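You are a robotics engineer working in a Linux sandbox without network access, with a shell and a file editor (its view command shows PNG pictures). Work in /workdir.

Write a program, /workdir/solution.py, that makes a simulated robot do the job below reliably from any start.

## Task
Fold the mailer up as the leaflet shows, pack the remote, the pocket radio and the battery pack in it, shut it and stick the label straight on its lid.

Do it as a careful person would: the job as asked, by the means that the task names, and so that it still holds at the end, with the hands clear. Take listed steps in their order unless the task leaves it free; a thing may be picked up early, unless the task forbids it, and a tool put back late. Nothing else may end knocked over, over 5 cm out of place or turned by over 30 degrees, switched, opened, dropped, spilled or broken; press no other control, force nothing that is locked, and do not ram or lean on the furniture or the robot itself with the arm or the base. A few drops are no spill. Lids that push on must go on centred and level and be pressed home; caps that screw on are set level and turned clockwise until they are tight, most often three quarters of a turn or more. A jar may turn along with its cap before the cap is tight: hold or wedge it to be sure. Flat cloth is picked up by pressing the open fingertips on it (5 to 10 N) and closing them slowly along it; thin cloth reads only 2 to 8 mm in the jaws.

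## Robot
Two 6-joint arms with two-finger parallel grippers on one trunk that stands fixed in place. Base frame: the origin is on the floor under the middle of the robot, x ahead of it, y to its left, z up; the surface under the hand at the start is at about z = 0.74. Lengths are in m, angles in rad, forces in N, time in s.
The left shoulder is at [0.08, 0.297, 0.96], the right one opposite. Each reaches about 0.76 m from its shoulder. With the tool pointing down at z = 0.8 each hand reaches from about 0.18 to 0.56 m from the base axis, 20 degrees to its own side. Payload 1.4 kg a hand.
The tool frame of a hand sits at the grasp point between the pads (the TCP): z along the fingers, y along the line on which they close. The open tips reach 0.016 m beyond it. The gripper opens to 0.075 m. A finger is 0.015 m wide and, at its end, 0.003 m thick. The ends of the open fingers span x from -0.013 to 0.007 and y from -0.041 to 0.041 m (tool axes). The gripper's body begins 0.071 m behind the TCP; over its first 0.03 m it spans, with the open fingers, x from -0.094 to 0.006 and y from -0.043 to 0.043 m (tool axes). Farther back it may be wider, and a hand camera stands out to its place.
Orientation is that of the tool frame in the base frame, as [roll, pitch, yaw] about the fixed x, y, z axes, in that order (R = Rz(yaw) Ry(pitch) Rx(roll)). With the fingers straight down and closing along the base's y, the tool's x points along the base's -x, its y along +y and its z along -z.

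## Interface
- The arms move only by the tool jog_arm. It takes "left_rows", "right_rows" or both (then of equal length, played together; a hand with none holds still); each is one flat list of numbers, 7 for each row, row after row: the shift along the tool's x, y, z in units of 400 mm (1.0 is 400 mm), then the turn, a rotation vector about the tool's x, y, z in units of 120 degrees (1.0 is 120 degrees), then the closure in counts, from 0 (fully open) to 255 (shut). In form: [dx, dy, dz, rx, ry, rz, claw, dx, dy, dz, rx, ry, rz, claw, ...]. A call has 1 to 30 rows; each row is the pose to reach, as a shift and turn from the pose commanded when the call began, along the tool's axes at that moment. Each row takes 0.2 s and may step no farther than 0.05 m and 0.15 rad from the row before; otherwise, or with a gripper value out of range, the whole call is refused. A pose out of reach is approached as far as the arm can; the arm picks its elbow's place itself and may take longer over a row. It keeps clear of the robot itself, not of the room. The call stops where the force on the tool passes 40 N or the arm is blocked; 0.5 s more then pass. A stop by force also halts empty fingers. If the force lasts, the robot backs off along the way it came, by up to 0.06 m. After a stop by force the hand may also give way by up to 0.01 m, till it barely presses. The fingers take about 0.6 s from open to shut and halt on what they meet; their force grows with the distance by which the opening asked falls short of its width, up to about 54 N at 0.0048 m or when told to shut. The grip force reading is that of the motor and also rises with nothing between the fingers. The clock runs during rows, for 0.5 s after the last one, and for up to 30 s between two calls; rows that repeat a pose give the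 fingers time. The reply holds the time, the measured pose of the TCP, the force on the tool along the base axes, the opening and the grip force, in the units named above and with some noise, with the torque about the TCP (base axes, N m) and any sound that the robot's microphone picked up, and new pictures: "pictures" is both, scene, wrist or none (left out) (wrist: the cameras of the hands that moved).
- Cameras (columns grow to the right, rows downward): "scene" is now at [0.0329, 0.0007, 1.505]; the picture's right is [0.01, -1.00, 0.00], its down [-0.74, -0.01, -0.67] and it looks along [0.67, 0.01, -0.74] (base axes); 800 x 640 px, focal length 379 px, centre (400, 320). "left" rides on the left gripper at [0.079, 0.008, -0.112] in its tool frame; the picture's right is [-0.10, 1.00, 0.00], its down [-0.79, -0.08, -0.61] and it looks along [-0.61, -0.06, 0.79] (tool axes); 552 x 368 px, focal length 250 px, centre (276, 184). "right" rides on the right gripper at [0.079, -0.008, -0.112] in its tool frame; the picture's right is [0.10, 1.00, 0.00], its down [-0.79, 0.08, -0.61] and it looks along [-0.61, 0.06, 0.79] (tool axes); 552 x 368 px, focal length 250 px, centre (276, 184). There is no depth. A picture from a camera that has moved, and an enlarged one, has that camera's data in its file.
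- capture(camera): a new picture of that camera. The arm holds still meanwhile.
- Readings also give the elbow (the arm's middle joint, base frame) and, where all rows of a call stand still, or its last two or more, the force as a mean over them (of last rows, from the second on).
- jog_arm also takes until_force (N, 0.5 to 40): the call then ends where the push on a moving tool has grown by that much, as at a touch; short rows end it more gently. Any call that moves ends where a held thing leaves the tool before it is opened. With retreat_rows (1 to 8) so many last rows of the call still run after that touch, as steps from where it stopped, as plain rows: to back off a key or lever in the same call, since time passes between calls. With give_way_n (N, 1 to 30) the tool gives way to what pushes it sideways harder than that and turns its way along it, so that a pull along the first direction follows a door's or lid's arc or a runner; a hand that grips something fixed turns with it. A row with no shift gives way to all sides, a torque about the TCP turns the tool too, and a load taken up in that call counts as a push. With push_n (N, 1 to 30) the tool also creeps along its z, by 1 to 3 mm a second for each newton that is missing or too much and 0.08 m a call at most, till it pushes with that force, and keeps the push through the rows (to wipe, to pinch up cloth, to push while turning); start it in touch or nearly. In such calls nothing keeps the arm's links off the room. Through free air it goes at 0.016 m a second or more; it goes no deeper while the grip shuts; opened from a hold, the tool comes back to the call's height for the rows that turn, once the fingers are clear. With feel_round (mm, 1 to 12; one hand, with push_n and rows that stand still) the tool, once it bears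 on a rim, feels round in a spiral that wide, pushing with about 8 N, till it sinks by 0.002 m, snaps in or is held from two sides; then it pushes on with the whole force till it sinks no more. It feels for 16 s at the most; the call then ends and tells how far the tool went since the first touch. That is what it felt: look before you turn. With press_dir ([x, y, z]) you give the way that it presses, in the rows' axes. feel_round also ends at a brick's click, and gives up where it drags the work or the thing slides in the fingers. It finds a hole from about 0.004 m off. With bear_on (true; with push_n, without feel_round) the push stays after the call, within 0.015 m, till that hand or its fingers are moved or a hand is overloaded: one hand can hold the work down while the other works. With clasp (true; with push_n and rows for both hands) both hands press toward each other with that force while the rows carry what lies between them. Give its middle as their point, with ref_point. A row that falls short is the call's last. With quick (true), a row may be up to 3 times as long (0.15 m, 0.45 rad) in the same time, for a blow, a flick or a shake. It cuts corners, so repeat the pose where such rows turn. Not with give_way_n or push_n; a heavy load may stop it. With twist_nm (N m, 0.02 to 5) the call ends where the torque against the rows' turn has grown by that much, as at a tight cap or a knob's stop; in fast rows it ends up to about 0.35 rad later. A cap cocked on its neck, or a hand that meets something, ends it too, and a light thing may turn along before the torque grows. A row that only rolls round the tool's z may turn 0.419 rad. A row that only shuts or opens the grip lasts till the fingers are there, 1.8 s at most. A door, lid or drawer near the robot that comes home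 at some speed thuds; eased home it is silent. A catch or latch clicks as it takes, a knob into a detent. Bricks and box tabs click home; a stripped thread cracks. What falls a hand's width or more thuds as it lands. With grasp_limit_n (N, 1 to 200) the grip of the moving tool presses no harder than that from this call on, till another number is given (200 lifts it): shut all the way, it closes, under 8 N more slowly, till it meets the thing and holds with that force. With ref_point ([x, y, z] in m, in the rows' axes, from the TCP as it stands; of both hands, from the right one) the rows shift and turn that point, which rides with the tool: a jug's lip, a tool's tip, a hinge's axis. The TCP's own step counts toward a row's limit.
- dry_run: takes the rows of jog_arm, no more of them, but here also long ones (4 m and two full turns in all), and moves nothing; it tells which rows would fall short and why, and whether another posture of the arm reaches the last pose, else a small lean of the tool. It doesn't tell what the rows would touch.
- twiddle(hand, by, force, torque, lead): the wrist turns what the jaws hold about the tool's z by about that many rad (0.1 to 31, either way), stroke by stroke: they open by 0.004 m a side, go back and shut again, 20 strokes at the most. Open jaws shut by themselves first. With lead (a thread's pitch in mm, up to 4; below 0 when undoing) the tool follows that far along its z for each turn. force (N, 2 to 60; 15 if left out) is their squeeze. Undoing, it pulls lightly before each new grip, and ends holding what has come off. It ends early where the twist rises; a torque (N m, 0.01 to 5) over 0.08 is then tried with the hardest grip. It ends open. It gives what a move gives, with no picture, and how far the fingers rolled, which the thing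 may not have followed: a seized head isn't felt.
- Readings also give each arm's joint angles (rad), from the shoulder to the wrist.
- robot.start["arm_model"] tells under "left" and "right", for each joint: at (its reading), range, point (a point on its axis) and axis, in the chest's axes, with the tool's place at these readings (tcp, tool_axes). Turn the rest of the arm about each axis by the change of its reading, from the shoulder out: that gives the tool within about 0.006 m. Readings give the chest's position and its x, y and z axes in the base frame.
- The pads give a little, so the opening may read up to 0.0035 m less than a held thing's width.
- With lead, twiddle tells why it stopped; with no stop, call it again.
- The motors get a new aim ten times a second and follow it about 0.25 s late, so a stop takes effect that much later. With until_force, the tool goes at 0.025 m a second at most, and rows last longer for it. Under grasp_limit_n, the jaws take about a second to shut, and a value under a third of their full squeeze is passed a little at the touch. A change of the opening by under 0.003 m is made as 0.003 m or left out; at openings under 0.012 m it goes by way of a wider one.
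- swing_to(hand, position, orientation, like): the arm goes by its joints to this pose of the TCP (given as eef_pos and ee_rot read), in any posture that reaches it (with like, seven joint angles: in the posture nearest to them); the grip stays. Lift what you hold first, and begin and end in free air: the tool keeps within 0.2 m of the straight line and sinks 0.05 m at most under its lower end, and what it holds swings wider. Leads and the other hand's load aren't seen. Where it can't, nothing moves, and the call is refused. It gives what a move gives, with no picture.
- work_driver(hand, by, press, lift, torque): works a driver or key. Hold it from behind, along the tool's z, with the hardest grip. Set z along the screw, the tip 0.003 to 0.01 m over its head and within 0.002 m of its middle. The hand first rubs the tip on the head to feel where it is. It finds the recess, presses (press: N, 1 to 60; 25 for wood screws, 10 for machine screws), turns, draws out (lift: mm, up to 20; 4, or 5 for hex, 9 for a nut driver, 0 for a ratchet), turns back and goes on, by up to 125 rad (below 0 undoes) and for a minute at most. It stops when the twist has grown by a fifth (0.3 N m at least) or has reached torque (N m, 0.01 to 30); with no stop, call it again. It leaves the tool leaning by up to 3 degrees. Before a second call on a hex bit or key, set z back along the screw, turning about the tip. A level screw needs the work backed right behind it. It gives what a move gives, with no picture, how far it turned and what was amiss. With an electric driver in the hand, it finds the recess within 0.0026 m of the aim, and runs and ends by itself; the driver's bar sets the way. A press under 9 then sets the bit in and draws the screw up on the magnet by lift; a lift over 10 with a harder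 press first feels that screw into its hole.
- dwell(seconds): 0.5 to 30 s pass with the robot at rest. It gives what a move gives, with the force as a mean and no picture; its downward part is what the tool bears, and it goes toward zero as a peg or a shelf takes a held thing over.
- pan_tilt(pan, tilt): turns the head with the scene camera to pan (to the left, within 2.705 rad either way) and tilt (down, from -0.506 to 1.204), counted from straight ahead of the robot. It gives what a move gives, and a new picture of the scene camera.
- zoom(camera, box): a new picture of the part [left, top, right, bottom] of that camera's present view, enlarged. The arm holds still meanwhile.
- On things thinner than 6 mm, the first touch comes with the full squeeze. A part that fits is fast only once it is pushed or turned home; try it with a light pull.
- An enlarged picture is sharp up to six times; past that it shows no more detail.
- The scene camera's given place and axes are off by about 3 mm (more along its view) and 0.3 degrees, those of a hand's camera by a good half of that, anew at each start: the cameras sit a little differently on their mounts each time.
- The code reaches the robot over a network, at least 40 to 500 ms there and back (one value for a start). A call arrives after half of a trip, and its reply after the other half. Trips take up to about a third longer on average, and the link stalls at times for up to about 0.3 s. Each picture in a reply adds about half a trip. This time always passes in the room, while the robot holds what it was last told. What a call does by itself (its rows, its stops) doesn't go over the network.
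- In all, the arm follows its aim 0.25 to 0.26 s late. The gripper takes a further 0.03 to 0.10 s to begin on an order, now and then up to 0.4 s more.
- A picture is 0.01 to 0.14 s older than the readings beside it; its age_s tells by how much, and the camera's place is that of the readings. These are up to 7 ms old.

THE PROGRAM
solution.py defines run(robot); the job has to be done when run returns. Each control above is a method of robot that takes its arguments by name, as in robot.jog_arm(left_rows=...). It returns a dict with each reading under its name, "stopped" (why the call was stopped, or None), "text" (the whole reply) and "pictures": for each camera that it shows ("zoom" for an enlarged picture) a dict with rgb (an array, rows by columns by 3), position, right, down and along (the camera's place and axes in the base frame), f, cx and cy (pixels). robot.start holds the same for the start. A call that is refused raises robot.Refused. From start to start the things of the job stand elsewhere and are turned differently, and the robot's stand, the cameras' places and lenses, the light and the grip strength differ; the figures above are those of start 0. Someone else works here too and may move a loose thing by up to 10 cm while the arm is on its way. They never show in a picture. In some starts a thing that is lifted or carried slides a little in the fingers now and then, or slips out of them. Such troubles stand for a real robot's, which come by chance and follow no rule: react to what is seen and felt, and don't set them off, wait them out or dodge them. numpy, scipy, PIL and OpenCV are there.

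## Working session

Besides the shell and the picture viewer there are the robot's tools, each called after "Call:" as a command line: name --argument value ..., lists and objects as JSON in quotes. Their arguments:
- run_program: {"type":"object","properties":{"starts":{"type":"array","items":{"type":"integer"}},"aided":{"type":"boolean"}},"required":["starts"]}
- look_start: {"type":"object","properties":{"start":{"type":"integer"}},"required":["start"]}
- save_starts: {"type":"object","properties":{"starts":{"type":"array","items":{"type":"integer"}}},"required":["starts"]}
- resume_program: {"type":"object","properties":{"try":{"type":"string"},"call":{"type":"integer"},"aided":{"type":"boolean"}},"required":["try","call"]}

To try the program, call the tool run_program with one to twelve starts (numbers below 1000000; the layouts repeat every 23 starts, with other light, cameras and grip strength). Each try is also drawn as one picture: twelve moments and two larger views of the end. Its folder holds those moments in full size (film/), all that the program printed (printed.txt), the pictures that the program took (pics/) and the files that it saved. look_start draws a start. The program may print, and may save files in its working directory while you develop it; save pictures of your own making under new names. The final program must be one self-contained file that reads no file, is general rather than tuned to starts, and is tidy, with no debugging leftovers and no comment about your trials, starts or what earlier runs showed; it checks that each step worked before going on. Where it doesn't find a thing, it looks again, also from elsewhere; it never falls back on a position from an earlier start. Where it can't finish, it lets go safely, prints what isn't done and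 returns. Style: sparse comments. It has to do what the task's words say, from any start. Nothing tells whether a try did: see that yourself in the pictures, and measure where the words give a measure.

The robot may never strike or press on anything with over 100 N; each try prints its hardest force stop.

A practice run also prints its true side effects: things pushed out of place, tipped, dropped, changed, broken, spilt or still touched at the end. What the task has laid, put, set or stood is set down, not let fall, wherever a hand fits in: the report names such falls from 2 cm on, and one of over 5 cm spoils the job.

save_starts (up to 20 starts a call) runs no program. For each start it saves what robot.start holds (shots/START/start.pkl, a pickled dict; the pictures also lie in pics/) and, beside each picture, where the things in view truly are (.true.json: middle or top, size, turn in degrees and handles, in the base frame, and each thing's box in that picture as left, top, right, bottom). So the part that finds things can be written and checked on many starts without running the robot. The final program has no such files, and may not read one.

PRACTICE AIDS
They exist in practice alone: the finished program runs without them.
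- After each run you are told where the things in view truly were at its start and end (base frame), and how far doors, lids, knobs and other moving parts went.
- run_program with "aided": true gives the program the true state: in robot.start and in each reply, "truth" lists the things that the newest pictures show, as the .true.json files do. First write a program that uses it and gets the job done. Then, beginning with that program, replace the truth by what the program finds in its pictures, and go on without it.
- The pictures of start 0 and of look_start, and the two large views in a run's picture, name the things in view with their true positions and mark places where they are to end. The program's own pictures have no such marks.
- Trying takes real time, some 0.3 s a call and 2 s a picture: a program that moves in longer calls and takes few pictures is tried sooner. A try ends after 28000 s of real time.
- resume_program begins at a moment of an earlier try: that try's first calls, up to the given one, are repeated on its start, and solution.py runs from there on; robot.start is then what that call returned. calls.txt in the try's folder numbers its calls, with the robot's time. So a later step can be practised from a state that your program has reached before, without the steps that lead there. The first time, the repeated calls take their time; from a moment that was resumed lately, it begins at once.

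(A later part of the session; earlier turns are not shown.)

```bash
cd /workdir; cat src/h_shut.py src/k_run.py src/x_dev.py
```

```text
# ---------------------------------------------------------------- the lid
def twist(job, arm, panel, point, directions, most):
    """Take a panel by its faces and turn it about its crease, as far as the wrist allows."""
    bot, holder = job.bot, other(job, arm)
    first, lid = job.angles.get(panel, 0), job.angles.get('lid', 0)

    def held(angle, direction, flip, back=0):
        return by_faces(job, panel, {panel: angle, 'lid': np.interp(angle, (first, first + 40), (lid, 0))}, point, direction, flip, back)
    arc, beside = np.linspace(first, 0.88 * most - 10, 7), holder.balls(holder.q, holder.gap)
    option, _ = choose(job, arm, lambda *o: [held(first, *o, 0.045)] + [held(a, *o) for a in arc], (directions, (1, -1)),
                       [{panel: a} for a in (first, *arc)], 0.003, beside, 'a fold of the lid', [panel])
    last = arc[-1]
    while last < most:
        q = arm.joints_for(held(last + 2, *option), arm.chain.at, -0.3)[0]
        balls = arm.balls(q, 0)
        if arm.slack(q) < 0.06 or min(gap_to_balls(balls, beside).min(), gap_to_blocks(balls, blocks(job, skip=[panel])).min()) < 0.002:
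            break
        last += 2
    go(job, arm, held(first, *option, 0.045), claw_for(0.05))
    bot.move({arm: held(first, *option)})
    bot.grip({arm: SHUT}, grasp_limit_n=200)
    say(job, arm, f'{panel} held {arm.gap}')
    bot.move({arm: [held(a, *option) for a in np.linspace(first, last, 10)[1:]]}, speed=0.12)
    say(job, arm, f'{panel} {last}')
    bot.wait(4)
    job.angles.update({panel: 0.57 * last, 'lid': 0})
    bot.move({arm: [held(a, *option) for a in np.linspace(last, 0.58 * last, 5)[1:]]})
    bot.grip({arm: claw_for(0.025)})
    bot.move({arm: held(0.58 * last, *option, 0.05)})


def pinch_wing(job, arm):
    """With one finger behind the lid, the hand pushes its wing over and squeezes it, so that it stays turned in."""
    bot, holder = job.bot, other(job, arm)
    wing = 'wing' + side_of(job, arm)[1]

    def pinch(angle, tilt, roll, out=0, gap=None):
        gap = gap or (40 * sin(angle) + 8) / 1000
        return inward(job, arm, (92 + 40 * cos(angle) + out, 70 - 500 * gap, 140), 180, tilt, roll), claw_for(gap)
    first = job.angles[wing] - 8
    option, _ = choose(job, arm, lambda *o: [pinch(first, *o, 22)[0], pinch(160, *o)[0]], ((55, 62, 48, 40), (0, 180)), [{}, {}], 0.03, holder.balls(holder.q, 0),
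                       'a wing', [wing])
    go(job, arm, *pinch(first, *option, 22))
    for part in ((first, 75, 90), (110, 130), (145, 160)):
        bot.move({arm: [pinch(a, *option) for a in part]}, speed=0.08, rest=2)
        say(job, arm, f'pinch {part[-1]} {arm.gap}')
    bot.wait(5)
    bot.move({arm: [pinch(145, *option, 0, 0.04), pinch(125, *option, 0, 0.075)]}, speed=0.05, rest=2)
    bot.move({arm: pinch(65, *option, 22, 0.075)}, speed=0.12)
    job.look(**{wing: 90})


def fold_wing(job, arm):
    s, letter = side_of(job, arm)
    if job.angles['wing' + letter] < 50:
        twist(job, arm, 'wing' + letter, (s * 120, 203), [-90 - s * tilt for tilt in (70, 62, 55)], 130)
    pinch_wing(job, arm)


def fold_flap(job, arm):
    twist(job, arm, 'flap', (30, 282), (-135, -120, -150), 100)


def astride(job, arm, lid, flap, lean, side, roll, gap=None, r=38):
    """One fingertip on the tuck flap and the other on the lid; with a gap given, only the one on the lid touches."""
    y, z = job.on('flap', 0, 253.3 + r, -1, lid=lid, flap=flap)[1:]
    across, normal = vec(cos(lean), sin(lean)), vec(cos(lid), sin(lid))
    if gap is None:
        gap = min(75, (vec(64 - y, 66.7 - z) @ normal + 2) / (across @ normal))
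        y, z = vec(y, z) + gap / 2 * across
    else:
        y, z = job.on('lid', 0, 222, -1, lid=lid)[1:] - gap / 2 * across
    T = inward(job, arm, (0, y, z), 180, side, roll)
    return hinge(apply(T, [0, 0, TIP]), job.way(1, 0, 0), rad(lean)) @ T, claw_for(gap / 1000)


def shut_lid(job, arm):
    """The fingers straddle lid and flap, fold the flap under, lead it in behind the front wall and press the lid home."""
    bot = job.bot
    steps = [(0, job.angles['flap'] - 14, 0), (0, 60, 0), (0, 78, 0), (2, 96, 0), (6, 112, 0), (14, 122, 3), (26, 122, 8), (38, 122, 14),
             (48, 122, 20), (56, 122, 26), (62, 122, 31), (68, 120, 36)]
    option, _ = choose(job, arm, lambda *o: [astride(job, arm, *p, *o)[0] for p in steps[::2]], ((30, 38, 20, 46, 54), (0, 180)),
                       [{'lid': p[0], 'flap': p[1]} for p in steps[::2]], 0.045, None, 'the lid', ['lid', 'flap'])
    go(job, arm, *astride(job, arm, *steps[0], *option))
    trim = np.zeros(3)
    for lid, flap, lean in steps[1:]:
        T, claw = astride(job, arm, lid, flap, lean, *option)
        along, across = np.interp(flap, (50, 85), (2, 4)), 5 * min(1, lid / 20)
        force = job.way(0, along * sin(lid) - across * cos(lid), -along * cos(lid) - across * sin(lid))
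        bot.move({arm: (shifted(arm.pressing(T, force), trim), claw)}, speed=0.08)
        trim = np.clip(trim + 0.6 * (apply(T, [0, 0, TIP]) - arm.tip), -0.015, 0.015)
        say(job, arm, f'tuck {lid} {flap} {arm.gap} want {(apply(inv(job.B) @ T, [0, 0, TIP]) * 1e3).round(0)}')
    peek(job, 'in', (0, -20, 60), 0.13)
    for lid, lean, gap, force in ((72, 30, 60, 4), (80, 25, 72, 5), (88, 20, 72, 6), (91, 20, 72, 10)):
        T, claw = astride(job, arm, lid, 90, lean, *option, gap)
        bot.move({arm: (arm.pressing(T, -force * UP), claw)}, speed=0.05)
        say(job, arm, f'shut {lid} {arm.gap}')
    bot.wait(5)
    say(job, arm, 'waited')
    bot.move({arm: [T, shifted(T, 0.06 * UP)]}, speed=0.08)
    job.look(lid=90, flap=90)


# ---------------------------------------------------------------- the job
def first_that_suits(job, places, suits):
    """The first of these places for the mailer that passes the test, or else the last."""
    B = job.B
    try:
        for job.B in places:
            if suits(job):
                break
        return job.B
    finally:
        job.B = B


def passes_feeder(job):
    """Whether the right hand has room to get at the side and the back ear."""
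    arm = job.right
    under = [side_pose(job, arm, (260, 0, 16), 58, 0, *place) for place in ((-15, 12), (-25, 20), (-35, 28))]
    balls = arm.balls(arm.joints_for(np.array(under + [job.tool((130, 108, 21), 190, 42, 135)]), arm.chain.at)[0], 0)
    room = (gap_to_blocks(balls, [job.things['feeder']]) - np.maximum(ROOM, 0)).min(1)
    return room[:3].max() > 0.012 and room[3] > 0.004


def label_fits(job):
    try:
        return bool(label_grip(job, job.places['label']))
    except Trouble:
        return False


def turn_for_label(job):
    places = [job.stations['home'] @ pose(rot([0, 0, rad(a)])) for a in (0, 15, 30, -15, 42, -30, 0)]
    job.stations['last'] = first_that_suits(job, places, label_fits)
    carry(job, job.left, job.stations['last'])


def make_room(job):
    """Choose where to work, move away what lies there, and slide the blank there."""
    work = work_place(job)
    aside = first_that_suits(job, [station(job, y) for y in np.arange(work[1, 3], 0.24, 0.02)], passes_feeder)
    home = station(job, max(0.05, work[1, 3] - 0.05))
    job.stations = {'work': work, 'aside': aside, 'home': home}
    blank = np.vstack([FLAT[0][::3], inner_points({})[::2]])
    left_hand = np.array([(-185, 210, 0), (-220, 212, 0), (-260, 215, 0), (-270, -20, 0), (-295, -20, 0)]) / 1000
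    box = blank[(abs(blank[:, 0]) < 0.17) & (abs(blank[:, 1]) < 0.1)]
    route = slide_route(job, work)
    busy = [balls_at(B, blank, min(0.022, 0.008 * k)) for k, B in enumerate(route)]
    busy += [balls_at(work, left_hand, vec(28, 38, 48, 32, 32) / 1000), balls_at(aside, box, 0.025), balls_at(home, box, 0.025)]
    print('places', work[:2, 3], aside[:2, 3], home[:2, 3])
    clear_away(job, np.vstack(busy))
    slide_blank(job, work)


def steps(job):
    """What is to be done, where, the hand that holds the box meanwhile, the action, and the least angles that it must leave."""
    left, right = job.bot.arms

    def side(arm, place):
        letter = side_of(job, arm)[1]
        ears = [(f'fold a {arm.hand} ear in', place, other(job, arm), (fold_ear, arm, kind), {kind + letter: 62}) for kind in ('fear', 'bear')]
        return ears + [(f'raise the {arm.hand} side', place, other(job, arm), (crease_side, arm), {'outer' + letter: 35, 'top' + letter: 25})]
    return [
        ('find the things', None, None, (Job.get_ready,), {}),
        ('lay the mailer straight', None, None, (make_room,), {}),
        ('crease the front wall', 'work', None, (crease_front,), {'front': 15}),
        ('crease the back wall', 'work', None, (raise_back,), {'back': 30}),
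        ('raise the front wall', 'work', None, (raise_front, left), {'front': 62}),
        ('raise the back wall', 'work', None, (overfold_back,), {'back': 85}),
        ('lean the lid back', 'work', right, (lean_back, left, 'back', 66, 1), {}),
        *side(left, 'work'),
        *side(right, 'aside'),
        ('stand the back wall up', 'home', left, (stand_up, right, 'back', 101, 82, 0), {}),
        ('lock the right side', 'home', left, (latch_side, right), {'outerR': 85}),
        ('lock the left side', 'home', right, (latch_side, left), {'outerL': 85}),
        ('open the lid wide', 'home', right, (lean_back, left, 'lid', -50, 4), {}),
        *[('pack the ' + name, 'home', None, (pack, name), {}) for name in PACKING],
        ('stand the lid up', 'home', right, (stand_up, left, 'lid', 22, 0, 2), {'lid': -8}),
        ('fold the left wing', 'home', right, (fold_wing, left), {'wingL': 78}),
        ('fold the tuck flap', 'home', left, (fold_flap, right), {}),
        ('fold the right wing', 'home', left, (fold_wing, right), {'wingR': 78}),
        ('turn the box for the label', None, left, (turn_for_label,), {}),
        ('shut the lid', 'last', None, (shut_lid, left), {'lid': 86}),
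        ('stick the label on', None, None, (stick_label,), {})]


def bring(job, place, holder):
    """See that the mailer is at its place and held as it should be."""
    if holder:
        hold_with(job, holder)
    if place and holder:
        carry(job, holder, job.stations[place])
    elif place and not near_to(job.B, job.stations[place], 0.04, 7):
        if job.angles['front'] < 55:
            slide_blank(job, job.stations[place])
        elif job.angles['lid'] < 30:
            carry(job, job.left if job.B[1, 3] > 0 else job.right, job.stations[place])
    hold_with(job, holder)


def withdraw(job):
    """Let go, draw the hands back along their fingers and park them."""
    job.holder = None
    for arm in job.bot.arms:
        if apart(arm.now, rest_pose(arm))[0] > 0.05:
            job.bot.move({arm: arm.now})
            job.bot.grip({arm: claw_for(arm.gap + 0.016)}, grasp_limit_n=200)
            job.bot.move({arm: arm.true(arm.joints_for(shifted(arm.now, -0.06 * arm.now[:3, 2]), arm.q)[0])}, speed=0.08)
    job.free_view()


def insist(job, what, place, holder, action, least):
    """Do a step until a look shows that it has worked."""
    lack, lost = np.inf, False
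    for _ in range(5):
        try:
            if lost:
                withdraw(job)
                if job.B is not None and action[0] is not Job.get_ready:
                    job.look(**{n: job.angles[n] for n in least})
            lost = True
            bring(job, place, holder)
            action[0](job, *action[1:])
            lack, lost = max([a - job.angles[n] for n, a in least.items()], default=0), False
            if lack <= 0:
                return
            print(f'{what}: {lack:.0f} degrees short')
        except (Trouble, job.bot.robot.Refused) as trouble:
            print(f'{what}: {trouble}')
    if lost or lack > 8:
        raise Trouble(what)


def run(robot):
    job = Job(robot)
    todo = steps(job)
    try:
        while todo:
            insist(job, *todo[0])
            del todo[0]
    except Trouble:
        print('Not done: ' + ', '.join(step[0] for step in todo))
    try:
        withdraw(job)
    except (Trouble, robot.Refused) as trouble:
        print(f'The hands are not parked: {trouble}')


import pickle as _pickle, base64 as _b64, zlib as _zlib, time as _time, traceback as _tb
from PIL import Image as _Image
np.set_printoptions(precision=4, suppress=True, linewidth=200)
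def save(name, obj):
    _pickle.dump(obj, open(name + '.pkl', 'wb'))
def savepic(name, pic):
    _Image.fromarray(pic['rgb'] if isinstance(pic, dict) else pic).save(name + '.png')
def _plain(o):
    return {k: v for k, v in o.__dict__.items() if k not in ('robot', 'bot', 'left', 'right', 'arms', 'chain', 'reply', 'head', 'holder', 'rgb', 'tints')}
def _state(job):
    bot = job.bot
    return dict(job=_plain(job), holder=job.holder and job.holder.hand, bot=_plain(bot), arms=[_plain(a) for a in bot.arms], chains=[a.chain.__dict__ for a in bot.arms],
                head=_plain(bot.head), calls=bot.calls)
def checkpoint(job, name):
    save(f'ck_{name}', _state(job))
    print('CHECKPOINT', name, 'call', job.bot.calls, 'clock', _log[-1]['clock'] if _log else 0, 'real %.0f' % (_time.time() - _t0), flush=True)
def restore(robot, d=None):
    d = d or _pickle.loads(_zlib.decompress(_b64.b64decode(STATE)))
    def make(cls, dd):
        o = cls.__new__(cls); o.__dict__.update(dd); return o
    job = make(Job, d['job']); bot = job.bot = make(Robot, d['bot']); bot.robot = robot
    bot.arms = tuple(make(Arm, a) for a in d['arms']); bot.left, bot.right = job.left, job.right = bot.arms
    for a, c in zip(bot.arms, d['chains']): a.chain = make(Chain, c)
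    bot.head = make(View, d['head']); bot.reply = robot and robot.start
    job.holder = d.get('holder') and getattr(job, d['holder'])
    return job
NAMES = {'front wall': 'front', 'back wall': 'back', 'lid': 'lid', 'tuck flap': 'flap'}
for _s, _S in (('left', 'L'), ('right', 'R')):
    for _a, _b in (('front ear', 'fear'), ('back ear', 'bear'), ('lid wing', 'wing'), ('outer wall', 'outer'), ('wall top', 'top'), ('inner wall', 'inner')): NAMES[_s + ' ' + _a] = _b + _S
def truth(reply):
    return {t['name'].replace('mailer ', '').replace('pocket ', ''): t for t in reply.get('truth') or []}
def angles_of(reply):
    return {NAMES[n]: t['now'] for n, t in truth(reply).items() if n in NAMES and 'now' in t}
_t0, _log, _shots, _said = _time.time(), [], [], {}
_call = Robot.call
def _logged(self, name, **args):
    r = _call(self, name, **args)
    if 'left_eef_pos' in r:
        _log.append(dict(n=self.calls, name=name, clock=r.get('clock'), truth=r.get('truth'), stopped=r['stopped'], text=r['text'][-200:],
                         **{a.hand: dict(q=a.q, order=a.order, aim_q=a.aim_q, F=a.force, gap=a.gap, grip=r[a.hand + '_gripper_force']) for a in self.arms}))
    return r
Robot.call = _logged
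def news(reply):
    """the true angles that changed since they were last printed"""
    out = {n: round(a) for n, a in angles_of(reply).items() if abs(a - _said.get(n, 0)) > 2.5}
    _said.update(out)
    return ' '.join(f'{n}={a}' for n, a in out.items())
def _box(reply):
    m = truth(reply).get('mailer')
    return '(%.0f %.0f %.0f%s)' % (m['centre'][0] * 1e3, m['centre'][1] * 1e3, m['yaw'], ' t%d' % m['tilt'] if m['tilt'] else '') if m else ''
def _f(v):
    return '[' + ' '.join('%.0f' % x for x in v) + ']'
def say(job, a, tag, point=(0, 0, TIP)):
    r = job.bot.reply; at = lambda T: _f(apply(inv(job.B) @ T, point) * 1e3)
    print(job.bot.calls, tag, a.hand[0], at(a.now), 'aim', at(a.aim), 'F', _f(a.force @ job.B[:3, :3]), _box(r), news(r))
def _shot(im, name):
    out = np.zeros((288, 360, 3), np.uint8); h = round(360 * im.shape[0] / im.shape[1])
    out[:h] = cv2.resize(im, (360, h), interpolation=cv2.INTER_AREA)[:288]
    cv2.putText(out, name, (4, 18), 0, 0.55, (255, 255, 0), 2)
    _shots.append(out)
    k = (len(_shots) - 1) // 16
    S = _shots[16 * k:]; S = S + [0 * out] * (-len(S) % 4)
    cv2.imwrite(f'sheet{k}.jpg', np.vstack([np.hstack(S[i:i + 4]) for i in range(0, len(S), 4)])[..., ::-1])
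def _keep(job, view, **more):
    cv2.imwrite(f'v{job.bot.calls}.png', view.rgb[..., ::-1])
    save(f'v{job.bot.calls}', dict(view=_plain(view), truth=job.bot.reply.get('truth'), state=_state(job), **more))
def audit(job, view, prior, spread, x, expected, share, clear, attempt):
    r = job.bot.reply; m = truth(r).get('mailer'); true = angles_of(r); est = dict(zip(FOLDS, np.degrees(x[3:])))
    err = _f([(x[0] - m['centre'][0]) * 1e3, (x[1] - m['centre'][1]) * 1e3, wrap(np.degrees(x[2]) - m['yaw'], 360)]) if m else ''
    bad = ' '.join(f'{n}:{est[n]:.0f}/{true.get(n, np.nan):.0f}' for n in FOLDS if n in expected or abs(est[n] - true.get(n, est[n])) > 6)
    print(job.bot.calls, f'LOOK{len(_shots)} try {attempt} share {share:.2f}', '' if clear else 'unclear', 'at', _f([x[0] * 1e3, x[1] * 1e3, np.degrees(x[2])]), 'moved', _f((x - prior)[:3] * [1e3, 1e3, 57.3]), 'err', err, bad, '|', news(r))
    im = view.rgb.copy()
    for T, plate in zip(panel_frames(flat_pose(*x[:3]), est).values(), PLATES):
        cv2.polylines(im, [view.project(apply(T, plate[1::2])).round().astype(np.int32)], True, (0, 255, 0), 1)
    _shot(im, f'{len(_shots)} @{job.bot.calls} ' + ' '.join(expected)); _keep(job, view, prior=prior, spread=spread, x=x, expected=expected)
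def audit_thing(job, view, name, F, slid=None):
    t = truth(job.bot.reply).get(name); im = view.rgb.copy()
    if F is not None:
        cv2.polylines(im, [view.project(apply(F, block_corners(SIZES[name])[:4])).round().astype(np.int32)], True, (0, 255, 0), 1)
    print(job.bot.calls, f'THING{len(_shots)}', name, None if F is None else _f([*F[:2, 3] * 1e3, np.degrees(yaw_of(F))]), 'true', t and (_f([*np.array(t['centre']) * 1e3, t['yaw'], t['tilt']])), '' if slid is None else 'slid %.0f' % (slid * 1e3))
    _shot(im, f'{len(_shots)} @{job.bot.calls} {name}'); _keep(job, view, name=name, F=F)
def peek(job, name, p=(0, 50, 60), s=0.2):
    v = job.bot.overview(apply(job.B, [vec(*p) / 1000 + s * vec(a, b, 0) for a in (-1, 1) for b in (-1, 1)]), 0.0)
    _shot(v.rgb, f'{len(_shots)} @{job.bot.calls} {name}'); _keep(job, v)
    print(job.bot.calls, f'PEEK{len(_shots) - 1}', name, _box(job.bot.reply), news(job.bot.reply))
def lab(job, tag, F=None):
    peek(job, tag, (20, 0, 75) if F is None else apply(inv(job.B), F[:3, 3]) * 1000, 0.11); t = truth(job.bot.reply).get('label', {})
    print('   label', [t.get(k) for k in ('centre', 'yaw', 'tilt', 'foot_top_z')], job.right.gap)
def explain(job, name, arm, option, room, slack, balls, states, skip, avoid):
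    names = ['table', 'stand'] + [n for n in job.things if n not in skip] + [n for n in PANELS if n not in skip for _ in range(1 + n.startswith('wing'))]
    worst = []
    for k, state in enumerate(states or [None] * len(balls)):
        for n, b in zip(names, blocks(job, state, skip)):
            g = gap_to_blocks(balls[k], [b]) - ROOM; worst.append((g.min(), n, k, g.argmin()))
    if avoid is not None:
        g = gap_to_balls(balls, avoid) - 0.012; k, i = np.unravel_index(g.argmin(), g.shape); worst.append((g.min(), 'arm', k, i))
    seen = {}
    for g, n, k, i in sorted(worst):
        if g < 0.002 and n not in seen: seen[n] = '%s:%.0f@%d/%s' % (n, g * 1e3, k, 'arm%d' % i if i < 10 else 'body%d' % (i - 10) if i < 10 + len(BODY_BALLS) else 'fin%d' % ((i - 10 - len(BODY_BALLS)) % len(FINGER_BALLS)))
    print('  choose', name, arm.hand[0], [round(float(o), 3) for o in option], 'room %.0f slack %.2f' % (room * 1e3, slack), *list(seen.values())[:4])
_print, _brief = print, []
def dev_run(robot, first=0, last=99, job=None, quiet=False):
    global print
    if quiet:
        _out = open('log.txt', 'w')
        def print(*a, **k):
            _print(*a, file=_out, flush=True)
            if isinstance(a[0], str) and a[0].startswith(('GAVE', 'CRASH', 'ALL DONE')): _print(*a)
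    job = job or (restore(robot) if first else Job(robot))
    try:
        for k, step in list(enumerate(steps(job)))[first:last]:
            print(f'== STEP {k} {step[0]}')
            insist(job, *step)
            checkpoint(job, k + 1)
        if last >= len(steps(job)): withdraw(job); print('ALL DONE')
    except Trouble as t:
        print('GAVE UP', t, [f'{f.name}:{f.lineno}' for f in _tb.extract_tb(t.__traceback__)][1:])
    except Exception:
        print('CRASH', _tb.format_exc()[-900:])
    finally:
        save('log', _log)
    return job
```

```bash
cd /workdir; cat src/i_pack.py src/j_label.py; cat build.py; cat tmp/st.sh tmp/fall.sh tmp/ed.py; nproc
```

```text
# ---------------------------------------------------------------- the things to pack
# Where each thing goes in the box (mm), and how far the hand leans toward the front to keep off the walls.
PACKING = {'remote': (0, 37, 17), 'radio': (28, -19, -9), 'battery pack': (-52, -21, -6)}


def thing_grip(F, pitch, flip, at, above=0.0):
    """The pose that holds a thing lying at F by its long sides."""
    along = vec(sin(pitch), 0, -cos(pitch))
    T = tool_at(vec(at, 0, 0.003 + 0.0065 * abs(sin(pitch))), along, flip * np.cross(along, vec(0, 1, 0)))
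    return shifted(F @ T, above * UP)


def plan_shift(job, name, goal):
    """How to take a thing so that it can be set down at the goal: the turn of its frame in the grasp, and the grip."""
    size, F = SIZES[name], job.places[name]

    def turn(quarters, lean, skew):
        return pose(p=size[1] / 2 * abs(sin(lean)) * UP / 2) @ pose(rot([0, 0, rad(90 * quarters + skew)]) @ rot([rad(lean), 0, 0]))

    def stroke(quarters, lean, skew, *grip):
        return [thing_grip(G, *grip, h) for G, h in ((F @ turn(quarters, lean, skew), 0.06), (F @ turn(quarters, lean, skew), 0), (goal, 0.1), (goal, 0))]
    quarters = (0, 1, 2, 3) if size[0] < 0.06 else (0, 2)
    for leans, skews, ats, least in (((0,), (0,), (0,), -0.012), ((0, 10, -10), (0, 14, -14), (0, -0.2 * size[0], 0.2 * size[0]), -0.018)):
        try:
            option, _ = choose(job, job.left, stroke, (quarters, leans, skews, (0, 12, -12, 24, -24, 34, -34, 43, -43), (1, -1), ats),
                               gap=size[1] + 0.008, name='the ' + name, skip=[name], least=least)
            return turn(*option[:3]), option[3:]
        except Trouble:
            pass
    return None, None


def draw_near(job, name):
    """A fingertip behind one end of a thing draws that end toward the shoulder."""
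    arm, size, F = job.left, SIZES[name], job.places[name]
    away = np.sign(F[:3, 1] @ (F[:3, 3] - arm.chain.point[0]))

    def stroke(end, tilt, roll):
        tip = apply(F, [end * (size[0] / 2 - 0.016), away * (size[1] / 2 + 0.008 + size[2] * sin(tilt) / cos(tilt)), 0.006])
        azimuth = azimuth_from(arm, tip)
        T = tool_at(tip, heading(azimuth, tilt), heading(azimuth, tilt - 90)) @ pose(rot([0, 0, rad(roll)]))
        return [shifted(T, up * UP - back * heading(azimuth, 90)) for back, up in ((0, 0.035), (0, 0), (0.075, 0), (0.065, 0.04))]
    option, _ = choose(job, arm, stroke, ((1, -1, 0), (30, 15, 38, 46, 54), (0, 90, -90)), name='the ' + name, skip=[name])
    way = stroke(*option)
    go(job, arm, way[0], SHUT)
    job.bot.move({arm: way[1:]}, speed=0.08)


def holds(arm, name):
    return abs(arm.gap + 0.001 - SIZES[name][1]) < 0.007


def take(job, name, goal):
    """Pick a thing up; gives its grip, or None if it has to be looked for again."""
    bot, arm, size = job.bot, job.left, SIZES[name]
    turn, grip = plan_shift(job, name, goal)
    if grip is None:
        draw_near(job, name)
        return None
    F = job.places[name]
    view = bot.hand_view(arm, go(job, arm, thing_grip(F @ turn, *grip, 0.06), claw_for(min(0.075, size[1] + 0.026)), pictures='wrist'))
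    seen = job.spot(view, name, F[:3, 3])
    audit_thing(job, view, name, seen)
    if seen is not None:
        spin = wrap(yaw_of(seen) - yaw_of(F), np.pi / 2 if size[0] < 0.06 else np.pi)
        if np.linalg.norm(seen[:3, 3] - F[:3, 3]) > 0.035 or abs(spin) > rad(12):
            return None
        F = flat_pose(*seen[:2, 3], yaw_of(F) + spin / 2)
    bot.move({arm: [thing_grip(F @ turn, *grip, h) for h in (0.025, 0.001)]}, speed=0.1)
    bot.settle({arm: thing_grip(F @ turn, *grip)}, 0.002, 1)
    bot.grip({arm: SHUT}, grasp_limit_n=35)
    say(job, arm, f'gripped {name} {arm.gap}')
    if not holds(arm, name):
        bot.grip({arm: OPEN})
    bot.move({arm: thing_grip(F @ turn, *grip, 0.035)}, speed=0.1)
    return grip if holds(arm, name) else None


def set_down(job, name, goal, grip, height):
    """Carry the held thing over the goal, see how it sits in the fingers, and set it down."""
    bot, arm, size = job.bot, job.left, SIZES[name]
    in_hand, radius = inv(thing_grip(np.eye(4), *grip)), size[2] / 2 + 0.002
    load = balls_at(in_hand, [(x * (size[0] / 2 - radius), y * (size[1] / 2 - radius), size[2] / 2) for x in (-1, -0.5, 0, 0.5, 1) for y in (-1, 1)], radius)
    del job.things[name]
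    view = bot.hand_view(arm, go_laden(job, arm, thing_grip(goal, *grip, height), load, pictures='wrist'))
    if holds(arm, name):
        mask = robot_mask(view, [arm], 3)
        view.T = flat_pose(0.4, 0, 0) @ inv(arm.now @ in_hand) @ view.T
        seen = find_thing(view, mask, name, (0.28, -0.1), (0.52, 0.1))
        slid = 0 if seen is None else np.clip(seen[0, 3] - 0.4, -0.04, 0.04)
        audit_thing(job, view, name, seen, slid)
        grip = (*grip[:2], grip[2] - slid)
        bot.move({arm: [thing_grip(goal, *grip, h) for h in (height - 0.01, 0.02)]}, speed=0.1)
        bot.settle({arm: thing_grip(goal, *grip, 0.018)}, 0.002, 1)
        bot.move({arm: shifted(arm.aim, -0.02 * UP)}, speed=0.04, rest=1)
        say(job, arm, f'set {name} {arm.gap}')
    bot.move({arm: (shifted(arm.now, 0.001 * UP), claw_for(size[1] + 0.008))}, rest=3)
    bot.move({arm: [shifted(arm.aim, h * UP) for h in (0.025, height)]}, speed=0.1)


def parking_places(job, name, busy):
    """Free places on the table, the handiest first."""
    size, F, shoulder = SIZES[name], job.places[name], job.left.chain.point[0]
    outline = np.array([(x, y, 0) for x in np.linspace(-0.5, 0.5, 5) for y in (-0.5, 0.5)]) * size
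    others, found = [block for n, block in job.things.items() if n != name], []
    for x in np.arange(0.3, 0.58, 0.02):
        for y in np.arange(0.1, job.high[1], 0.02):
            for yaw in rad([0, 45, 90, 135]):
                P = apply(flat_pose(x, y, yaw), outline)
                balls = np.c_[P + 0.005 * UP, np.zeros(len(P))]
                room = min((P[:, :2] - job.low).min() - 0.025, (job.high - P[:, :2]).min() - 0.025, gap_to_blocks(balls, others).min() - 0.035, gap_to_balls(balls, busy).min() - 0.008)
                reach = np.hypot(x - shoulder[0], y - shoulder[1])
                found.append((-300 * min(room, 0) + 4 * max(reach - 0.42, 0) + np.hypot(x - F[0, 3], y - F[1, 3]) + 0.03 * abs(wrap(yaw - yaw_of(F), np.pi)), x, y, yaw))
    return [flat_pose(*f[1:]) for f in sorted(found)[:12]]


def in_the_way(job, name, busy):
    return gap_to_blocks(busy, [job.things[name]]).min() < 0


def clear_away(job, busy):
    """Move the things out of the space that `busy` fills with balls."""
    for name in sorted(PACKING, key=lambda n: -job.places[n][1, 3]):
        for attempt in range(7):
            if not in_the_way(job, name, busy):
                break
            goal = parking_places(job, name, busy)[attempt // 2]
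            grip = take(job, name, goal)
            if grip:
                set_down(job, name, goal, grip, 0.045)
                job.note(name, goal)
            job.free_view()
            job.search(name)
        else:
            raise Trouble(f'the {name} could not be moved out of the way')


def packed(job, name):
    return (abs(apply(inv(job.B), job.places[name][:3, 3])[:2]) < (0.09, 0.06)).all()


def seek_in_box(job, name):
    view = job.bot.overview(corners(job.B, job.angles))
    mask = robot_mask(view, job.bot.arms)
    fill_hull(mask, view, apply(panel_frames(job.B, job.angles)['front'], PLATES[1]), 1)
    F = find_thing(view, mask, name, job.B[:2, 3] - 0.12, job.B[:2, 3] + 0.12, z=TABLE + CARD)
    audit_thing(job, view, name, F)
    return F is not None and job.note(name, F) is not None


def pack(job, name):
    x, y, lean = PACKING[name]
    for _ in range(6):
        job.search(name)
        if packed(job, name):
            return
        goal = job.B @ pose(rot([rad(lean), 0, 0]), (x / 1000, y / 1000, CARD + SIZES[name][1] / 2 * abs(sin(lean))))
        grip = take(job, name, goal)
        if grip:
            set_down(job, name, goal, grip, 0.095)
        job.free_view()
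        job.look()
        if grip and seek_in_box(job, name) and packed(job, name):
            return
    raise Trouble(f'the {name} is not in the mailer')


# ---------------------------------------------------------------- the label
LABEL = vec(0.076, 0.114)
NIP = 0.012
LID_TOP = 0.0675


def tab_pose(F, turn, flip, pitch, back=0):
    """The pose that holds the free end of a label lying at F, bent up by `pitch`; the fingers lie at `turn` to its length."""
    along = vec(-sin(turn), cos(turn), 0)
    tip = pose(rot([-rad(pitch), 0, 0]), (0.024 * np.clip(turn / 60, -1, 1), NIP - LABEL[1] / 2, 0))
    return F @ tip @ tool_at(-back * along, along, flip * np.cross(UP, along))


def scoop(job, F, grip, pitch):
    """Rows that bring the lower finger under the label's free end, lift that end and shut on it."""
    below = NIP * sin(pitch) / cos(pitch) + 0.005
    gap = (below + 0.008) / cos(pitch)
    return [(shifted(by_finger(job, tab_pose(F, *grip, pitch, back), g, (0, 0, -1)), z * UP), claw_for(g))
            for back, z, g in ((0.045, -below, gap), (0, -below, gap), (0, 0.002, gap), (0, 0.002, 0))]


def label_goal(job):
    return job.B @ pose(p=(0.02, 0.003, LID_TOP))


def lowered(job, grip, pitch, slope, above=0):
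    """The held label's far end is over its place while the label slopes down to it."""
    free = LABEL[1] - NIP
    return tab_pose(label_goal(job) @ pose(p=(0, free * (1 - cos(slope)), free * sin(slope) + above)), *grip, pitch)


def label_grip(job, F):
    def stroke(turn, flip, taking, laying):
        return ([T for T, _ in scoop(job, F, (turn, flip), taking)[:2]] + [lowered(job, (turn, flip), laying, s, 0.01) for s in (laying + 12, 2)]
                + [shifted(lowered(job, (turn, flip), laying, 2, 0.01), job.way(0, -0.038, 0))])
    (turn, flip, taking, laying), _ = choose(job, job.right, stroke, ((0, 15, -15, 30, -30, 45), (-1, 1), (40, 30, 50, 58), (25, 32, 40, 48, 56)),
                                             [{'lid': 90, 'flap': 90}] * 5, 0.02, name='the label', skip=['lid', 'flap'], least=-0.008)
    return (turn, flip), taking, laying


def take_label(job, F, grip, pitch):
    bot, arm = job.bot, job.right
    rows = scoop(job, F, grip, pitch)
    view = bot.hand_view(arm, go(job, arm, *rows[0], pictures='wrist'))
    seen = job.spot(view, 'label', F[:3, 3])
    audit_thing(job, view, 'label', seen)
    if seen is not None and np.linalg.norm(seen[:3, 3] - F[:3, 3]) > 0.02:
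        raise Trouble('the label has moved')
    bot.move({arm: rows[1]}, speed=0.06)
    bot.settle({arm: rows[1][0]})
    bot.move({arm: rows[2]}, speed=0.03)
    bot.move({arm: rows[3]}, speed=0.015, rest=3, grasp_limit_n=200)
    lab(job, 'shut', F)
    free = LABEL[1] - NIP
    bot.move({arm: [tab_pose(F @ pose(p=(0, free * (1 - cos(a)), free * sin(a) + h)), *grip, pitch) for a, h in ((15, 0), (30, 0), (pitch + 10, 0), (pitch + 10, 0.03))]}, speed=0.06)
    lab(job, 'peeled', F)


def lay_label(job, grip, pitch):
    bot, left, right = job.bot, job.left, job.right
    hanging = pitch + 14
    label = balls_at(inv(tab_pose(np.eye(4), *grip, 0)), [(x, y, 0) for x in (-0.025, 0.025) for y in (-0.015, 0.015, 0.045)], 0.016)
    go_laden(job, right, lowered(job, grip, pitch, hanging, 0.04), label)
    bot.move({right: lowered(job, grip, pitch, hanging, 0.012)}, speed=0.1)
    lab(job, 'hover')
    bot.move({right: [lowered(job, grip, pitch, slope) for slope in (hanging, 0.6 * hanging, 10, 2)]}, speed=0.04)
    hold_down(job, left, (-20,), (25, 35), (180, 165, 195), right.balls(right.q, 0.02), [{}], z=LID_TOP * 1000, force=10)
    bot.move({right: (by_finger(job, lowered(job, grip, pitch, 3), 0.014, (0, 0, -1)), claw_for(0.014))}, speed=0.03, rest=3)
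    bot.move({right: [shifted(right.aim, job.way(0, -out, 0.1 * out)) for out in (0.008, 0.038)]}, speed=0.04)
    lab(job, 'out')
    let_go(job, left)


def press_label(job):
    """Dab the label down, along its middle and then along its edges."""
    arm = job.right

    def tip(y, z, force=0):
        return arm.pressing(inward(job, arm, (20, y, LID_TOP * 1000 + z), 90, 12, 0), -force * UP)
    job.free_view()
    for gap, ys in ((0, range(13, -53, -13)), (0, (26, 39, 52)), (0.052, range(52, -53, -26))):
        go(job, arm, tip(ys[0], 15), claw_for(gap))
        job.bot.move({arm: [row for y in ys for row in (tip(y, 8), tip(y, 0), tip(y, 0, 7), tip(y, 0, 7.1), tip(y, 0), tip(y, 10))]}, speed=0.1)
        lab(job, 'dabbed')
    job.free_view()


def stick_label(job):
    job.free_view()
    F = job.search('label')
    grip, taking, laying = label_grip(job, F)
    take_label(job, F, grip, taking)
    lay_label(job, grip, laying)
    press_label(job)
    job.look()
    view = job.bot.overview(corners(job.B, job.angles), 0.3)
    seen = job.spot(view, 'label', job.B[:3, 3], TABLE + LID_TOP)
    audit_thing(job, view, 'label', seen)
    if seen is None or apart(seen, label_goal(job))[0] > 0.04:
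        raise Trouble('the label is not on the lid')
import sys,glob,pickle,base64,zlib
parts=[open(f).read() for f in sorted(glob.glob('src/[a-w]_*.py'))]
if len(sys.argv)>1:
    parts.append(open('src/x_dev.py').read())
    if len(sys.argv)>2:
        raw=open(sys.argv[2],'rb').read(); print('resume at call',pickle.loads(raw)['calls'])
        parts.append('STATE = %r\n'%base64.b64encode(zlib.compress(raw)))
    parts.append(open(sys.argv[1]).read())
s=''.join(parts); compile(s,'solution.py','exec'); open('solution.py','w').write(s)
#!/bin/bash
# st.sh run first [last]
f=/workdir/runs/$1/log.txt; [ -f $f ] || f=/workdir/runs/$1/printed.txt
awk -v a=$2 -v b=${3:-$2} '/^== STEP/{p=($3>=a && $3<=b)} p' $f | grep -v CHECKPOINT | sed -E -e 's/([0-9]\.[0-9]{3})[0-9]+/\1/g' -e 's/  +/ /g' -e 's/ try 0//' -e 's/(the readings are.*|the commanded pose is now.*)//' | cut -c1-${W:-160}
#!/bin/bash
# dry-run all layouts into /tmp/fake/N.txt
mkdir -p /tmp/fake; for s in ${@:-0 1 2 3 4 5 6 7 8 9 10 11}; do echo $s; done | xargs -P2 -I{} sh -c 'OMP_NUM_THREADS=1 OPENBLAS_NUM_THREADS=1 python3 /workdir/tmp/fake2.py {} > /tmp/fake/{}.txt 2>&1'
for s in ${@:-0 1 2 3 4 5 6 7 8 9 10 11}; do echo "#### $s"; awk '/^== STEP/{st=$3} /places|SET|DREW|GAVE|CRASH|Error|FAKE|sim time|go |room -(0*[89]|[1-9][0-9])|arms -|things -|stand -[1-9][0-9]|joint [01] /{print st":"$0}' /tmp/fake/$s.txt | cut -c1-150; done
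def sub(f,a,b,n=1):
    f='/workdir/src/'+f+'.py'; s=open(f).read(); assert s.count(a)>=1,(f,a); s=s.replace(a,b) if n==0 else s.replace(a,b,n); open(f,'w').write(s)
def cut(f,start,end,new=''):
    f='/workdir/src/'+f+'.py'; s=open(f).read(); i=s.index(start); j=s.index(end,i) if end else len(s); open(f,'w').write(s[:i]+new+s[j:])
2
```

```bash
cd /workdir; cat tmp/fake2.py; cat src/d_track.py; ls runs | tail -30
```

```text
"""kinematic dry run of the whole job:  python3 tmp/fake2.py START [first last]"""
import sys,os,pickle,glob,numpy as np,time
exec(''.join(open(f).read() for f in sorted(glob.glob('/workdir/src/[a-x]_*.py'))))
os.makedirs('/tmp/fake',exist_ok=True); os.chdir('/tmp/fake')
N=int(sys.argv[1])
class Refused(Exception): pass
class Fake:
    Refused=Refused
    def __init__(s):
        s.start=pickle.load(open(f'/workdir/shots/{N}/start.pkl','rb')); s.arms={h:Arm(s.start,h) for h in HANDS}
        s.order={h:a.order.copy() for h,a in s.arms.items()}; s.q={h:a.q.copy() for h,a in s.arms.items()}; s.claw={h:0 for h in HANDS}; s.t=0; s.n=0; s.pics=0
    def reply(s,dt):
        s.t+=dt+0.3; r=dict(clock=s.t,stopped=None,text='',pictures={})
        for h in HANDS:
            T=s.arms[h].chain.frames(s.q[h])[0]
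            r[h+'_eef_pos']=T[:3,3].tolist(); r[h+'_ee_rot']=Rotation.from_matrix(T[:3,:3]).as_euler('xyz').tolist()
            r[h+'_joint angles']=np.insert(s.q[h],2,0).tolist(); r[h+'_finger_gap']=max(0.002,round(0.075*(1-s.claw[h]/255),4)); r[h+'_wrist_force']=[0,0,0]; r[h+'_gripper_force']=0
        for k in ('scene','zoom','left','right'): r['pictures'][k]=s.start['pictures']['scene']
        return r
    def check(s):
        A,B=(s.arms[h].balls(s.q[h],0.075*(1-s.claw[h]/255)) for h in HANDS)
        jm=min(np.minimum(s.q[h]-a.chain.range[:,0],a.chain.range[:,1]-s.q[h]).min() for h,a in s.arms.items())
        T=[job.things[n] for n in ('feeder','leaflet','wall') if n in job.things]
        return [jm*1e2,1e3*gap_to_balls(A,B).min(),1e3*gap_to_blocks(np.vstack([A,B]),FIXED[1:]).min(),1e3*gap_to_blocks(np.vstack([A,B]),T).min() if T else 99]
    def jog_arm(s,**k):
        s.n+=1; rows={h:np.reshape(k[h+'_rows'],(-1,7)) for h in HANDS if h+'_rows' in k}; n=len(next(iter(rows.values()))); assert n<=30
        O=dict(s.order); C=[]
        for i in range(n):
            for h,r in rows.items():
                T=O[h]@pose(rot(r[i,3:6]*rad(120)),r[i,:3]*0.4); d,a=apart(T,s.order[h])
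                if d>0.05 or a>0.15: print('   FAKE refused step',h,i,d,a)
                s.order[h]=T; s.q[h],m=s.arms[h].chain.solve(T,s.q[h]); s.claw[h]=r[i,6]
                if m>0.002: print('   FAKE miss',h,i,m)
            if i%2==0 or i==n-1: C.append(s.check())
        c=np.min(C,0)
        if c[0]<1.5 or c[1:].min()<2: print('   call',s.n,'rows',n,list(rows),'joint %.0f arms %.0f stand %.0f things %.0f'%tuple(c),'<<<<<<')
        return s.reply(0.2*n+0.5)
    def __getattr__(s,name):
        if name.startswith('_'): raise AttributeError
        def f(**k): s.n+=1; return s.reply(k.get('seconds',0))
        return f
d=pickle.load(open(f'/workdir/runs/048_start{N}/survey.pkl','rb'))
TR={t['name'].replace('pocket ',''):t for w in d['views'].values() for t in w['truth'] or []}
def get_ready(job):
    job.park(); job.B=d['B']; w=d['views']['all']; v=View.__new__(View); v.__dict__.update(w['view']); v.table=table_tint([v])
    job.bot.overview=lambda *a: v
    job.measure_room()
    for n in SIZES: job.note(n,shifted(flat_pose(*TR[n]['centre'][:2],rad(TR[n]['yaw'])),0.075*UP*(n=='label')))
    print('low',job.low,'high',job.high)
def look(job,**e):
    job.angles.update(e); job.bot.robot.pics+=1
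    if 'last_goal' in globals() and last_goal is not None: pass
Job.get_ready=get_ready; Job.look=look
def search(job,n): return job.note(n,job.places[n])
Job.search=search; Job.spot=lambda job,view,name,near=None,z=None: label_goal(job) if z else None
find_thing=lambda *a,**k: None
holds=lambda arm,name: True
robot_mask=lambda *a: 0
audit_thing=lab=peek=say=checkpoint=lambda *a,**k: None
_sd=set_down
def set_down(job,name,goal,*a):
    _sd(job,name,goal,*a); job.places[name]=flat_pose(*goal[:2,3],yaw_of(goal)); print('  SET',name,goal[:2,3])
def seek_in_box(job,name): job.note(name,job.places[name]); return True
_dn=draw_near
def draw_near(job,name):
    _dn(job,name); F=job.places[name]; job.places[name]=flat_pose(*(F[:2,3]-0.035*unit((F[:3,3]-job.left.chain.point[0])[:2])),yaw_of(F)); print('  DREW',name)
_ins=insist
def insist(job,what,place,holder,action,least):
    bring(job,place,holder); action[0](job,*action[1:])
_tw=twist
def twist(job,arm,panel,*a):
    h=other(job,arm); b=h.balls(h.joints_for(h.held,h.q)[0],0)
    print('  FAKE holder vs',panel,'%.0f'%(1e3*min(gap_to_blocks(b,panel_blocks(job.B,{**job.angles,'lid':l,panel:x},[n for n in PANELS if n not in (panel,'lid')])).min() for x in range(0,110,10) for l in (0,4))))
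    _tw(job,arm,panel,*a)
f=Fake(); job=Job(f); t0=time.time()
dev_run(f,0,int(sys.argv[2]) if len(sys.argv)>2 else 99,job)
print('sim time %.0f calls %d looks %d cpu %.0f'%(f.t,f.n,f.pics,time.time()-t0))


# ---------------------------------------------------------------- following the mailer's folds
FOLDS = list(PANELS)[1:]
FLUTED = 0.06
RIM_POINTS, RIM_NORMALS, RIM_IS_CUT = (np.concatenate([r[i] for r in RIMS.values()]) for i in range(3))
RIM_PANEL = np.concatenate([[k] * len(r[0]) for k, r in enumerate(RIMS.values())])
PLATES = [np.array([(*p, z) for p in panel[3] for z in (0, CARD)]) for panel in PANELS.values()]


def hangs_on(name, fold):
    return name is not None and (name == fold or hangs_on(PANELS[name][0], fold))


CARRIES = np.array([[hangs_on(name, fold) for fold in FOLDS] for name in PANELS])
LEVER = np.array([np.linalg.norm(np.cross(RIM_POINTS[CARRIES[RIM_PANEL, k]] - PANELS[n][1], PANELS[n][2]), axis=1).max() for k, n in enumerate(FOLDS)])


class Tracker:
    """Fits the mailer to one picture, by its outline and by the flutes that show in its cut edges.

    A state is the mailer's x, y and yaw, followed by the angle of each fold in rad."""

    def __init__(self, view, mask, middle):
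        self.view, self.mask = view, mask
        self.scale = view.f / np.linalg.norm(middle - view.T[:3, 3])
        self.colour = looks_like(view, 'card')
        self.card = self.colour * (1 - mask)
        light = cv2.GaussianBlur(tints(view)[1], (0, 0), 0.0003 * self.scale)
        a, b = (cv2.Sobel(light, cv2.CV_32F, *d) * self.scale / 8000 for d in ((1, 0), (0, 1)))
        aa, bb, ab = (cv2.GaussianBlur(m, (0, 0), 0.0013 * self.scale) for m in (a * a, b * b, a * b))
        self.flutes = np.sqrt(np.maximum((aa + bb) / 2 - np.hypot((aa - bb) / 2, ab), 0)) * (cv2.blur(self.colour, (5, 5)) > -0.3)

    def frames(self, x):
        return np.array(list(panel_frames(flat_pose(*x[:3]), dict(zip(FOLDS, np.degrees(x[3:])))).values()))

    def shape(self, F):
        shape = np.zeros(self.card.shape, np.uint8)
        for T, plate in zip(F, PLATES):
            cv2.fillConvexPoly(shape, cv2.convexHull(np.round(8 * self.view.project(apply(T, plate))).astype(np.int32)), 1, shift=3)
        return shape

    def rims(self, F):
        """Middles of the rims, their outward normals and the panels' normals."""
        R = F[RIM_PANEL, :3, :3]
        return np.einsum('nij,nj->ni', R, RIM_POINTS + CARD / 2 * UP) + F[RIM_PANEL, :3, 3], np.einsum('nij,nj->ni', R, RIM_NORMALS), R[:, :, 2]

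    def in_view(self, uv):
        return (self.view.sample(self.mask, uv[:, None])[:, 0] < 0.01) & (uv > 4).all(1) & (uv < [self.view.w - 5, self.view.h - 5]).all(1)

    def open_cuts(self, F, P, N):
        """Which rim points lie on cut edges that face the camera and are not hidden."""
        eye = self.view.T[:3, 3]
        rays = P - eye
        rays /= np.linalg.norm(rays, axis=1)[:, None]
        index = np.flatnonzero(RIM_IS_CUT & ((N * rays).sum(1) < -0.45) & self.in_view(self.view.project(P)))
        for k, (T, panel) in enumerate(zip(F, PANELS.values())):
            start, along = (P[index] - T[:3, 3]) @ T[:3, :3], rays[index] @ T[:3, :3]
            back = (start[:, 2] - CARD / 2) / (along[:, 2] + 1e-9)
            hit = start[:, :2] - back[:, None] * along[:, :2]
            index = index[~((back > 0.003) & (RIM_PANEL[index] != k) & (hit > panel[3].min(0)).all(1) & (hit < panel[3].max(0)).all(1))]
        return index

    def score(self, x):
        """How well a state fits, in square millimetres of the picture."""
        F = self.frames(x)
        shape = self.shape(F)
        P, N, _ = self.rims(F)
        uv = self.view.project(P[self.open_cuts(F, P, N)])
        flutes = (np.minimum(self.view.sample(self.flutes, uv[:, None]) / FLUTED, 1) - 0.4).sum() if len(uv) else 0
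        return cv2.mean(self.card, shape)[0] * cv2.countNonZero(shape) * (1000 / self.scale) ** 2 + 50 * flutes

    def locate(self, x, reach, turns):
        """Shift and turn the whole mailer to where its outline fits best."""
        k = 0.003 * self.scale
        pad, best = int(reach / 0.003), (-np.inf, x)
        card = cv2.copyMakeBorder(cv2.resize(self.card, None, fx=1 / k, fy=1 / k, interpolation=cv2.INTER_AREA), *[pad] * 4, cv2.BORDER_CONSTANT, value=0)
        distance = np.hypot(*np.mgrid[-pad:pad + 1, -pad:pad + 1])
        middle = self.view.project(vec(*x[:2], TABLE + 0.03))
        for turn in turns:
            y = x + np.r_[0, 0, turn, 0 * x[3:]]
            shape = cv2.resize(self.shape(self.frames(y)).astype(np.float32), None, fx=1 / k, fy=1 / k, interpolation=cv2.INTER_AREA)
            _, value, _, cell = cv2.minMaxLoc(cv2.matchTemplate(card, shape, cv2.TM_CCORR) - 4 * distance - 100 * abs(turn))
            y[:2] = self.view.on_plane(middle + k * (np.array(cell) - pad), TABLE + 0.03)[:2]
            best = max(best, (value, y), key=lambda b: b[0])
        return best[1]

    def scan(self, x, prior, spread):
        """Try each fold in turn over the angles that it may have."""
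        for k in np.flatnonzero(spread[3:] * LEVER > 0.003) + 3:
            step = 0.004 / LEVER[k - 3]
            count = min(int(3 * spread[k] / step), 20)
            tries = np.repeat([x], 2 * count + 2, 0)
            tries[1:, k] = prior[k] + np.linspace(-3, 3, 2 * count + 1) * spread[k]
            x = max(tries, key=lambda y: self.score(y) - 25 * ((y[k] - prior[k]) / spread[k]) ** 2)
        return x

    def measure(self, x, reach):
        """For rim points: how far the picture's edge lies off (mm), whether one was found, and how they move with the state."""
        view, F = self.view, self.frames(x)
        P, N, U = self.rims(F)
        shape, along, rays = self.shape(F), np.cross(U, N), P - view.T[:3, 3]
        across = np.cross(along, rays)
        across /= np.linalg.norm(across, axis=1)[:, None]
        uv, n = image_normals(view, P, along, across)
        half = CARD / 2 * np.where(RIM_IS_CUT, abs((across * U).sum(1)), 0.8)[:, None] * self.scale
        steps = np.arange(-reach, reach + 1e-6, 0.0004) * self.scale
        found = []
        for s in (-1, 1):
            beyond, within = (view.sample(shape, (uv + s * n * (half + d * self.scale))[:, None])[:, 0] for d in (0.0015, -0.0015))
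            i = np.flatnonzero((beyond == 0) & (within == 1) & self.in_view(uv))
            if len(i):
                offset, strength = edge_search(view, self.colour, (uv + s * n * half)[i], s * n[i], reach * self.scale, self.mask)
                found.append((i, s * offset, strength > 0.7))
        i = self.open_cuts(F, P, N)
        if len(i):
            profile = view.sample(self.flutes, uv[i, None] + n[i, None] * steps[:, None]) * (1 - 0.3 * (steps / steps[-1]) ** 2)
            peak = profile.argmax(1)
            found.append((i, steps[peak], (profile.max(1) > 0.6 * FLUTED) & (peak > 0) & (peak < len(steps) - 1)))
        i, offset, seen = (np.concatenate(part) for part in zip(*found)) if found else (np.zeros(0, int),) * 3
        pivots, axes = (np.array([T[:3] @ np.r_[PANELS[name][k], k == 1] for T, name in zip(F[1:], FOLDS)]) for k in (1, 2))
        turning = np.einsum('nkj,nj->nk', np.cross(axes, P[i, None] - pivots), across[i]) * CARRIES[RIM_PANEL[i]]
        J = np.c_[across[i, :2], np.cross(P[i] - F[0, :3, 3], across[i])[:, 2], turning]
        return 1000 * offset / self.scale, seen.astype(bool), 1000 * J

    def refine(self, x, prior, spread, reaches):
        """The fitted state, its uncertainty, and the share of the edges in view that fit it."""
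        for reach in reaches:
            offset, seen, J = self.measure(x, reach)
            step = np.zeros(len(x))
            for _ in range(4):
                weight = seen / (1 + ((offset - J @ step) / (350 * reach)) ** 2) / 4
                H = J.T * weight @ J + np.diag(spread ** -2.0)
                step = np.linalg.solve(H, J.T @ (weight * offset) + (prior - x) / spread ** 2)
            x = x + step
        return x, np.sqrt(np.diag(np.linalg.inv(H))), np.sum(seen & (abs(offset - J @ step) < 1.6)) / (len(seen) + 10)

    def fit(self, prior, spread, reach=0.03, turns=(0, -0.05, 0.05)):
        """The best of several tries, from different first guesses: its score, and what `refine` tells."""
        def guesses():
            located = self.locate(prior, reach, turns)
            yield located
            yield prior
            yield self.locate(self.scan(located, prior, spread), reach, turns)
            for d in ((0.01, 0), (-0.01, 0), (0, 0.01), (0, -0.01)):
                yield located + np.r_[d, 0 * prior[2:]]
        best = (-np.inf,)
        for k, x in enumerate(guesses()):
            for reaches in ((0.008, 0.006, 0.004), (0.005, 0.004, 0.003, 0.003)):
                x, doubt, share = self.refine(self.scan(x, prior, spread), prior, spread, reaches)
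            best = max(best, (self.score(x) - 25 * np.sum(((x - prior) / spread) ** 2), x, doubt, share), key=lambda b: b[0])
            if best[3] > (0.88, 0.82, 0.75)[min(k, 2)]:
                break
        return best
048_start10
048_start11
048_start2
048_start3
048_start4
048_start5
048_start6
048_start7
048_start8
048_start9
049_start5
050_start5
051_start0
051_start11
051_start2
051_start5
051_start6
051_start8
052_start0
052_start1
052_start10
052_start11
052_start2
052_start3
052_start4
052_start5
052_start6
052_start7
052_start8
052_start9
```

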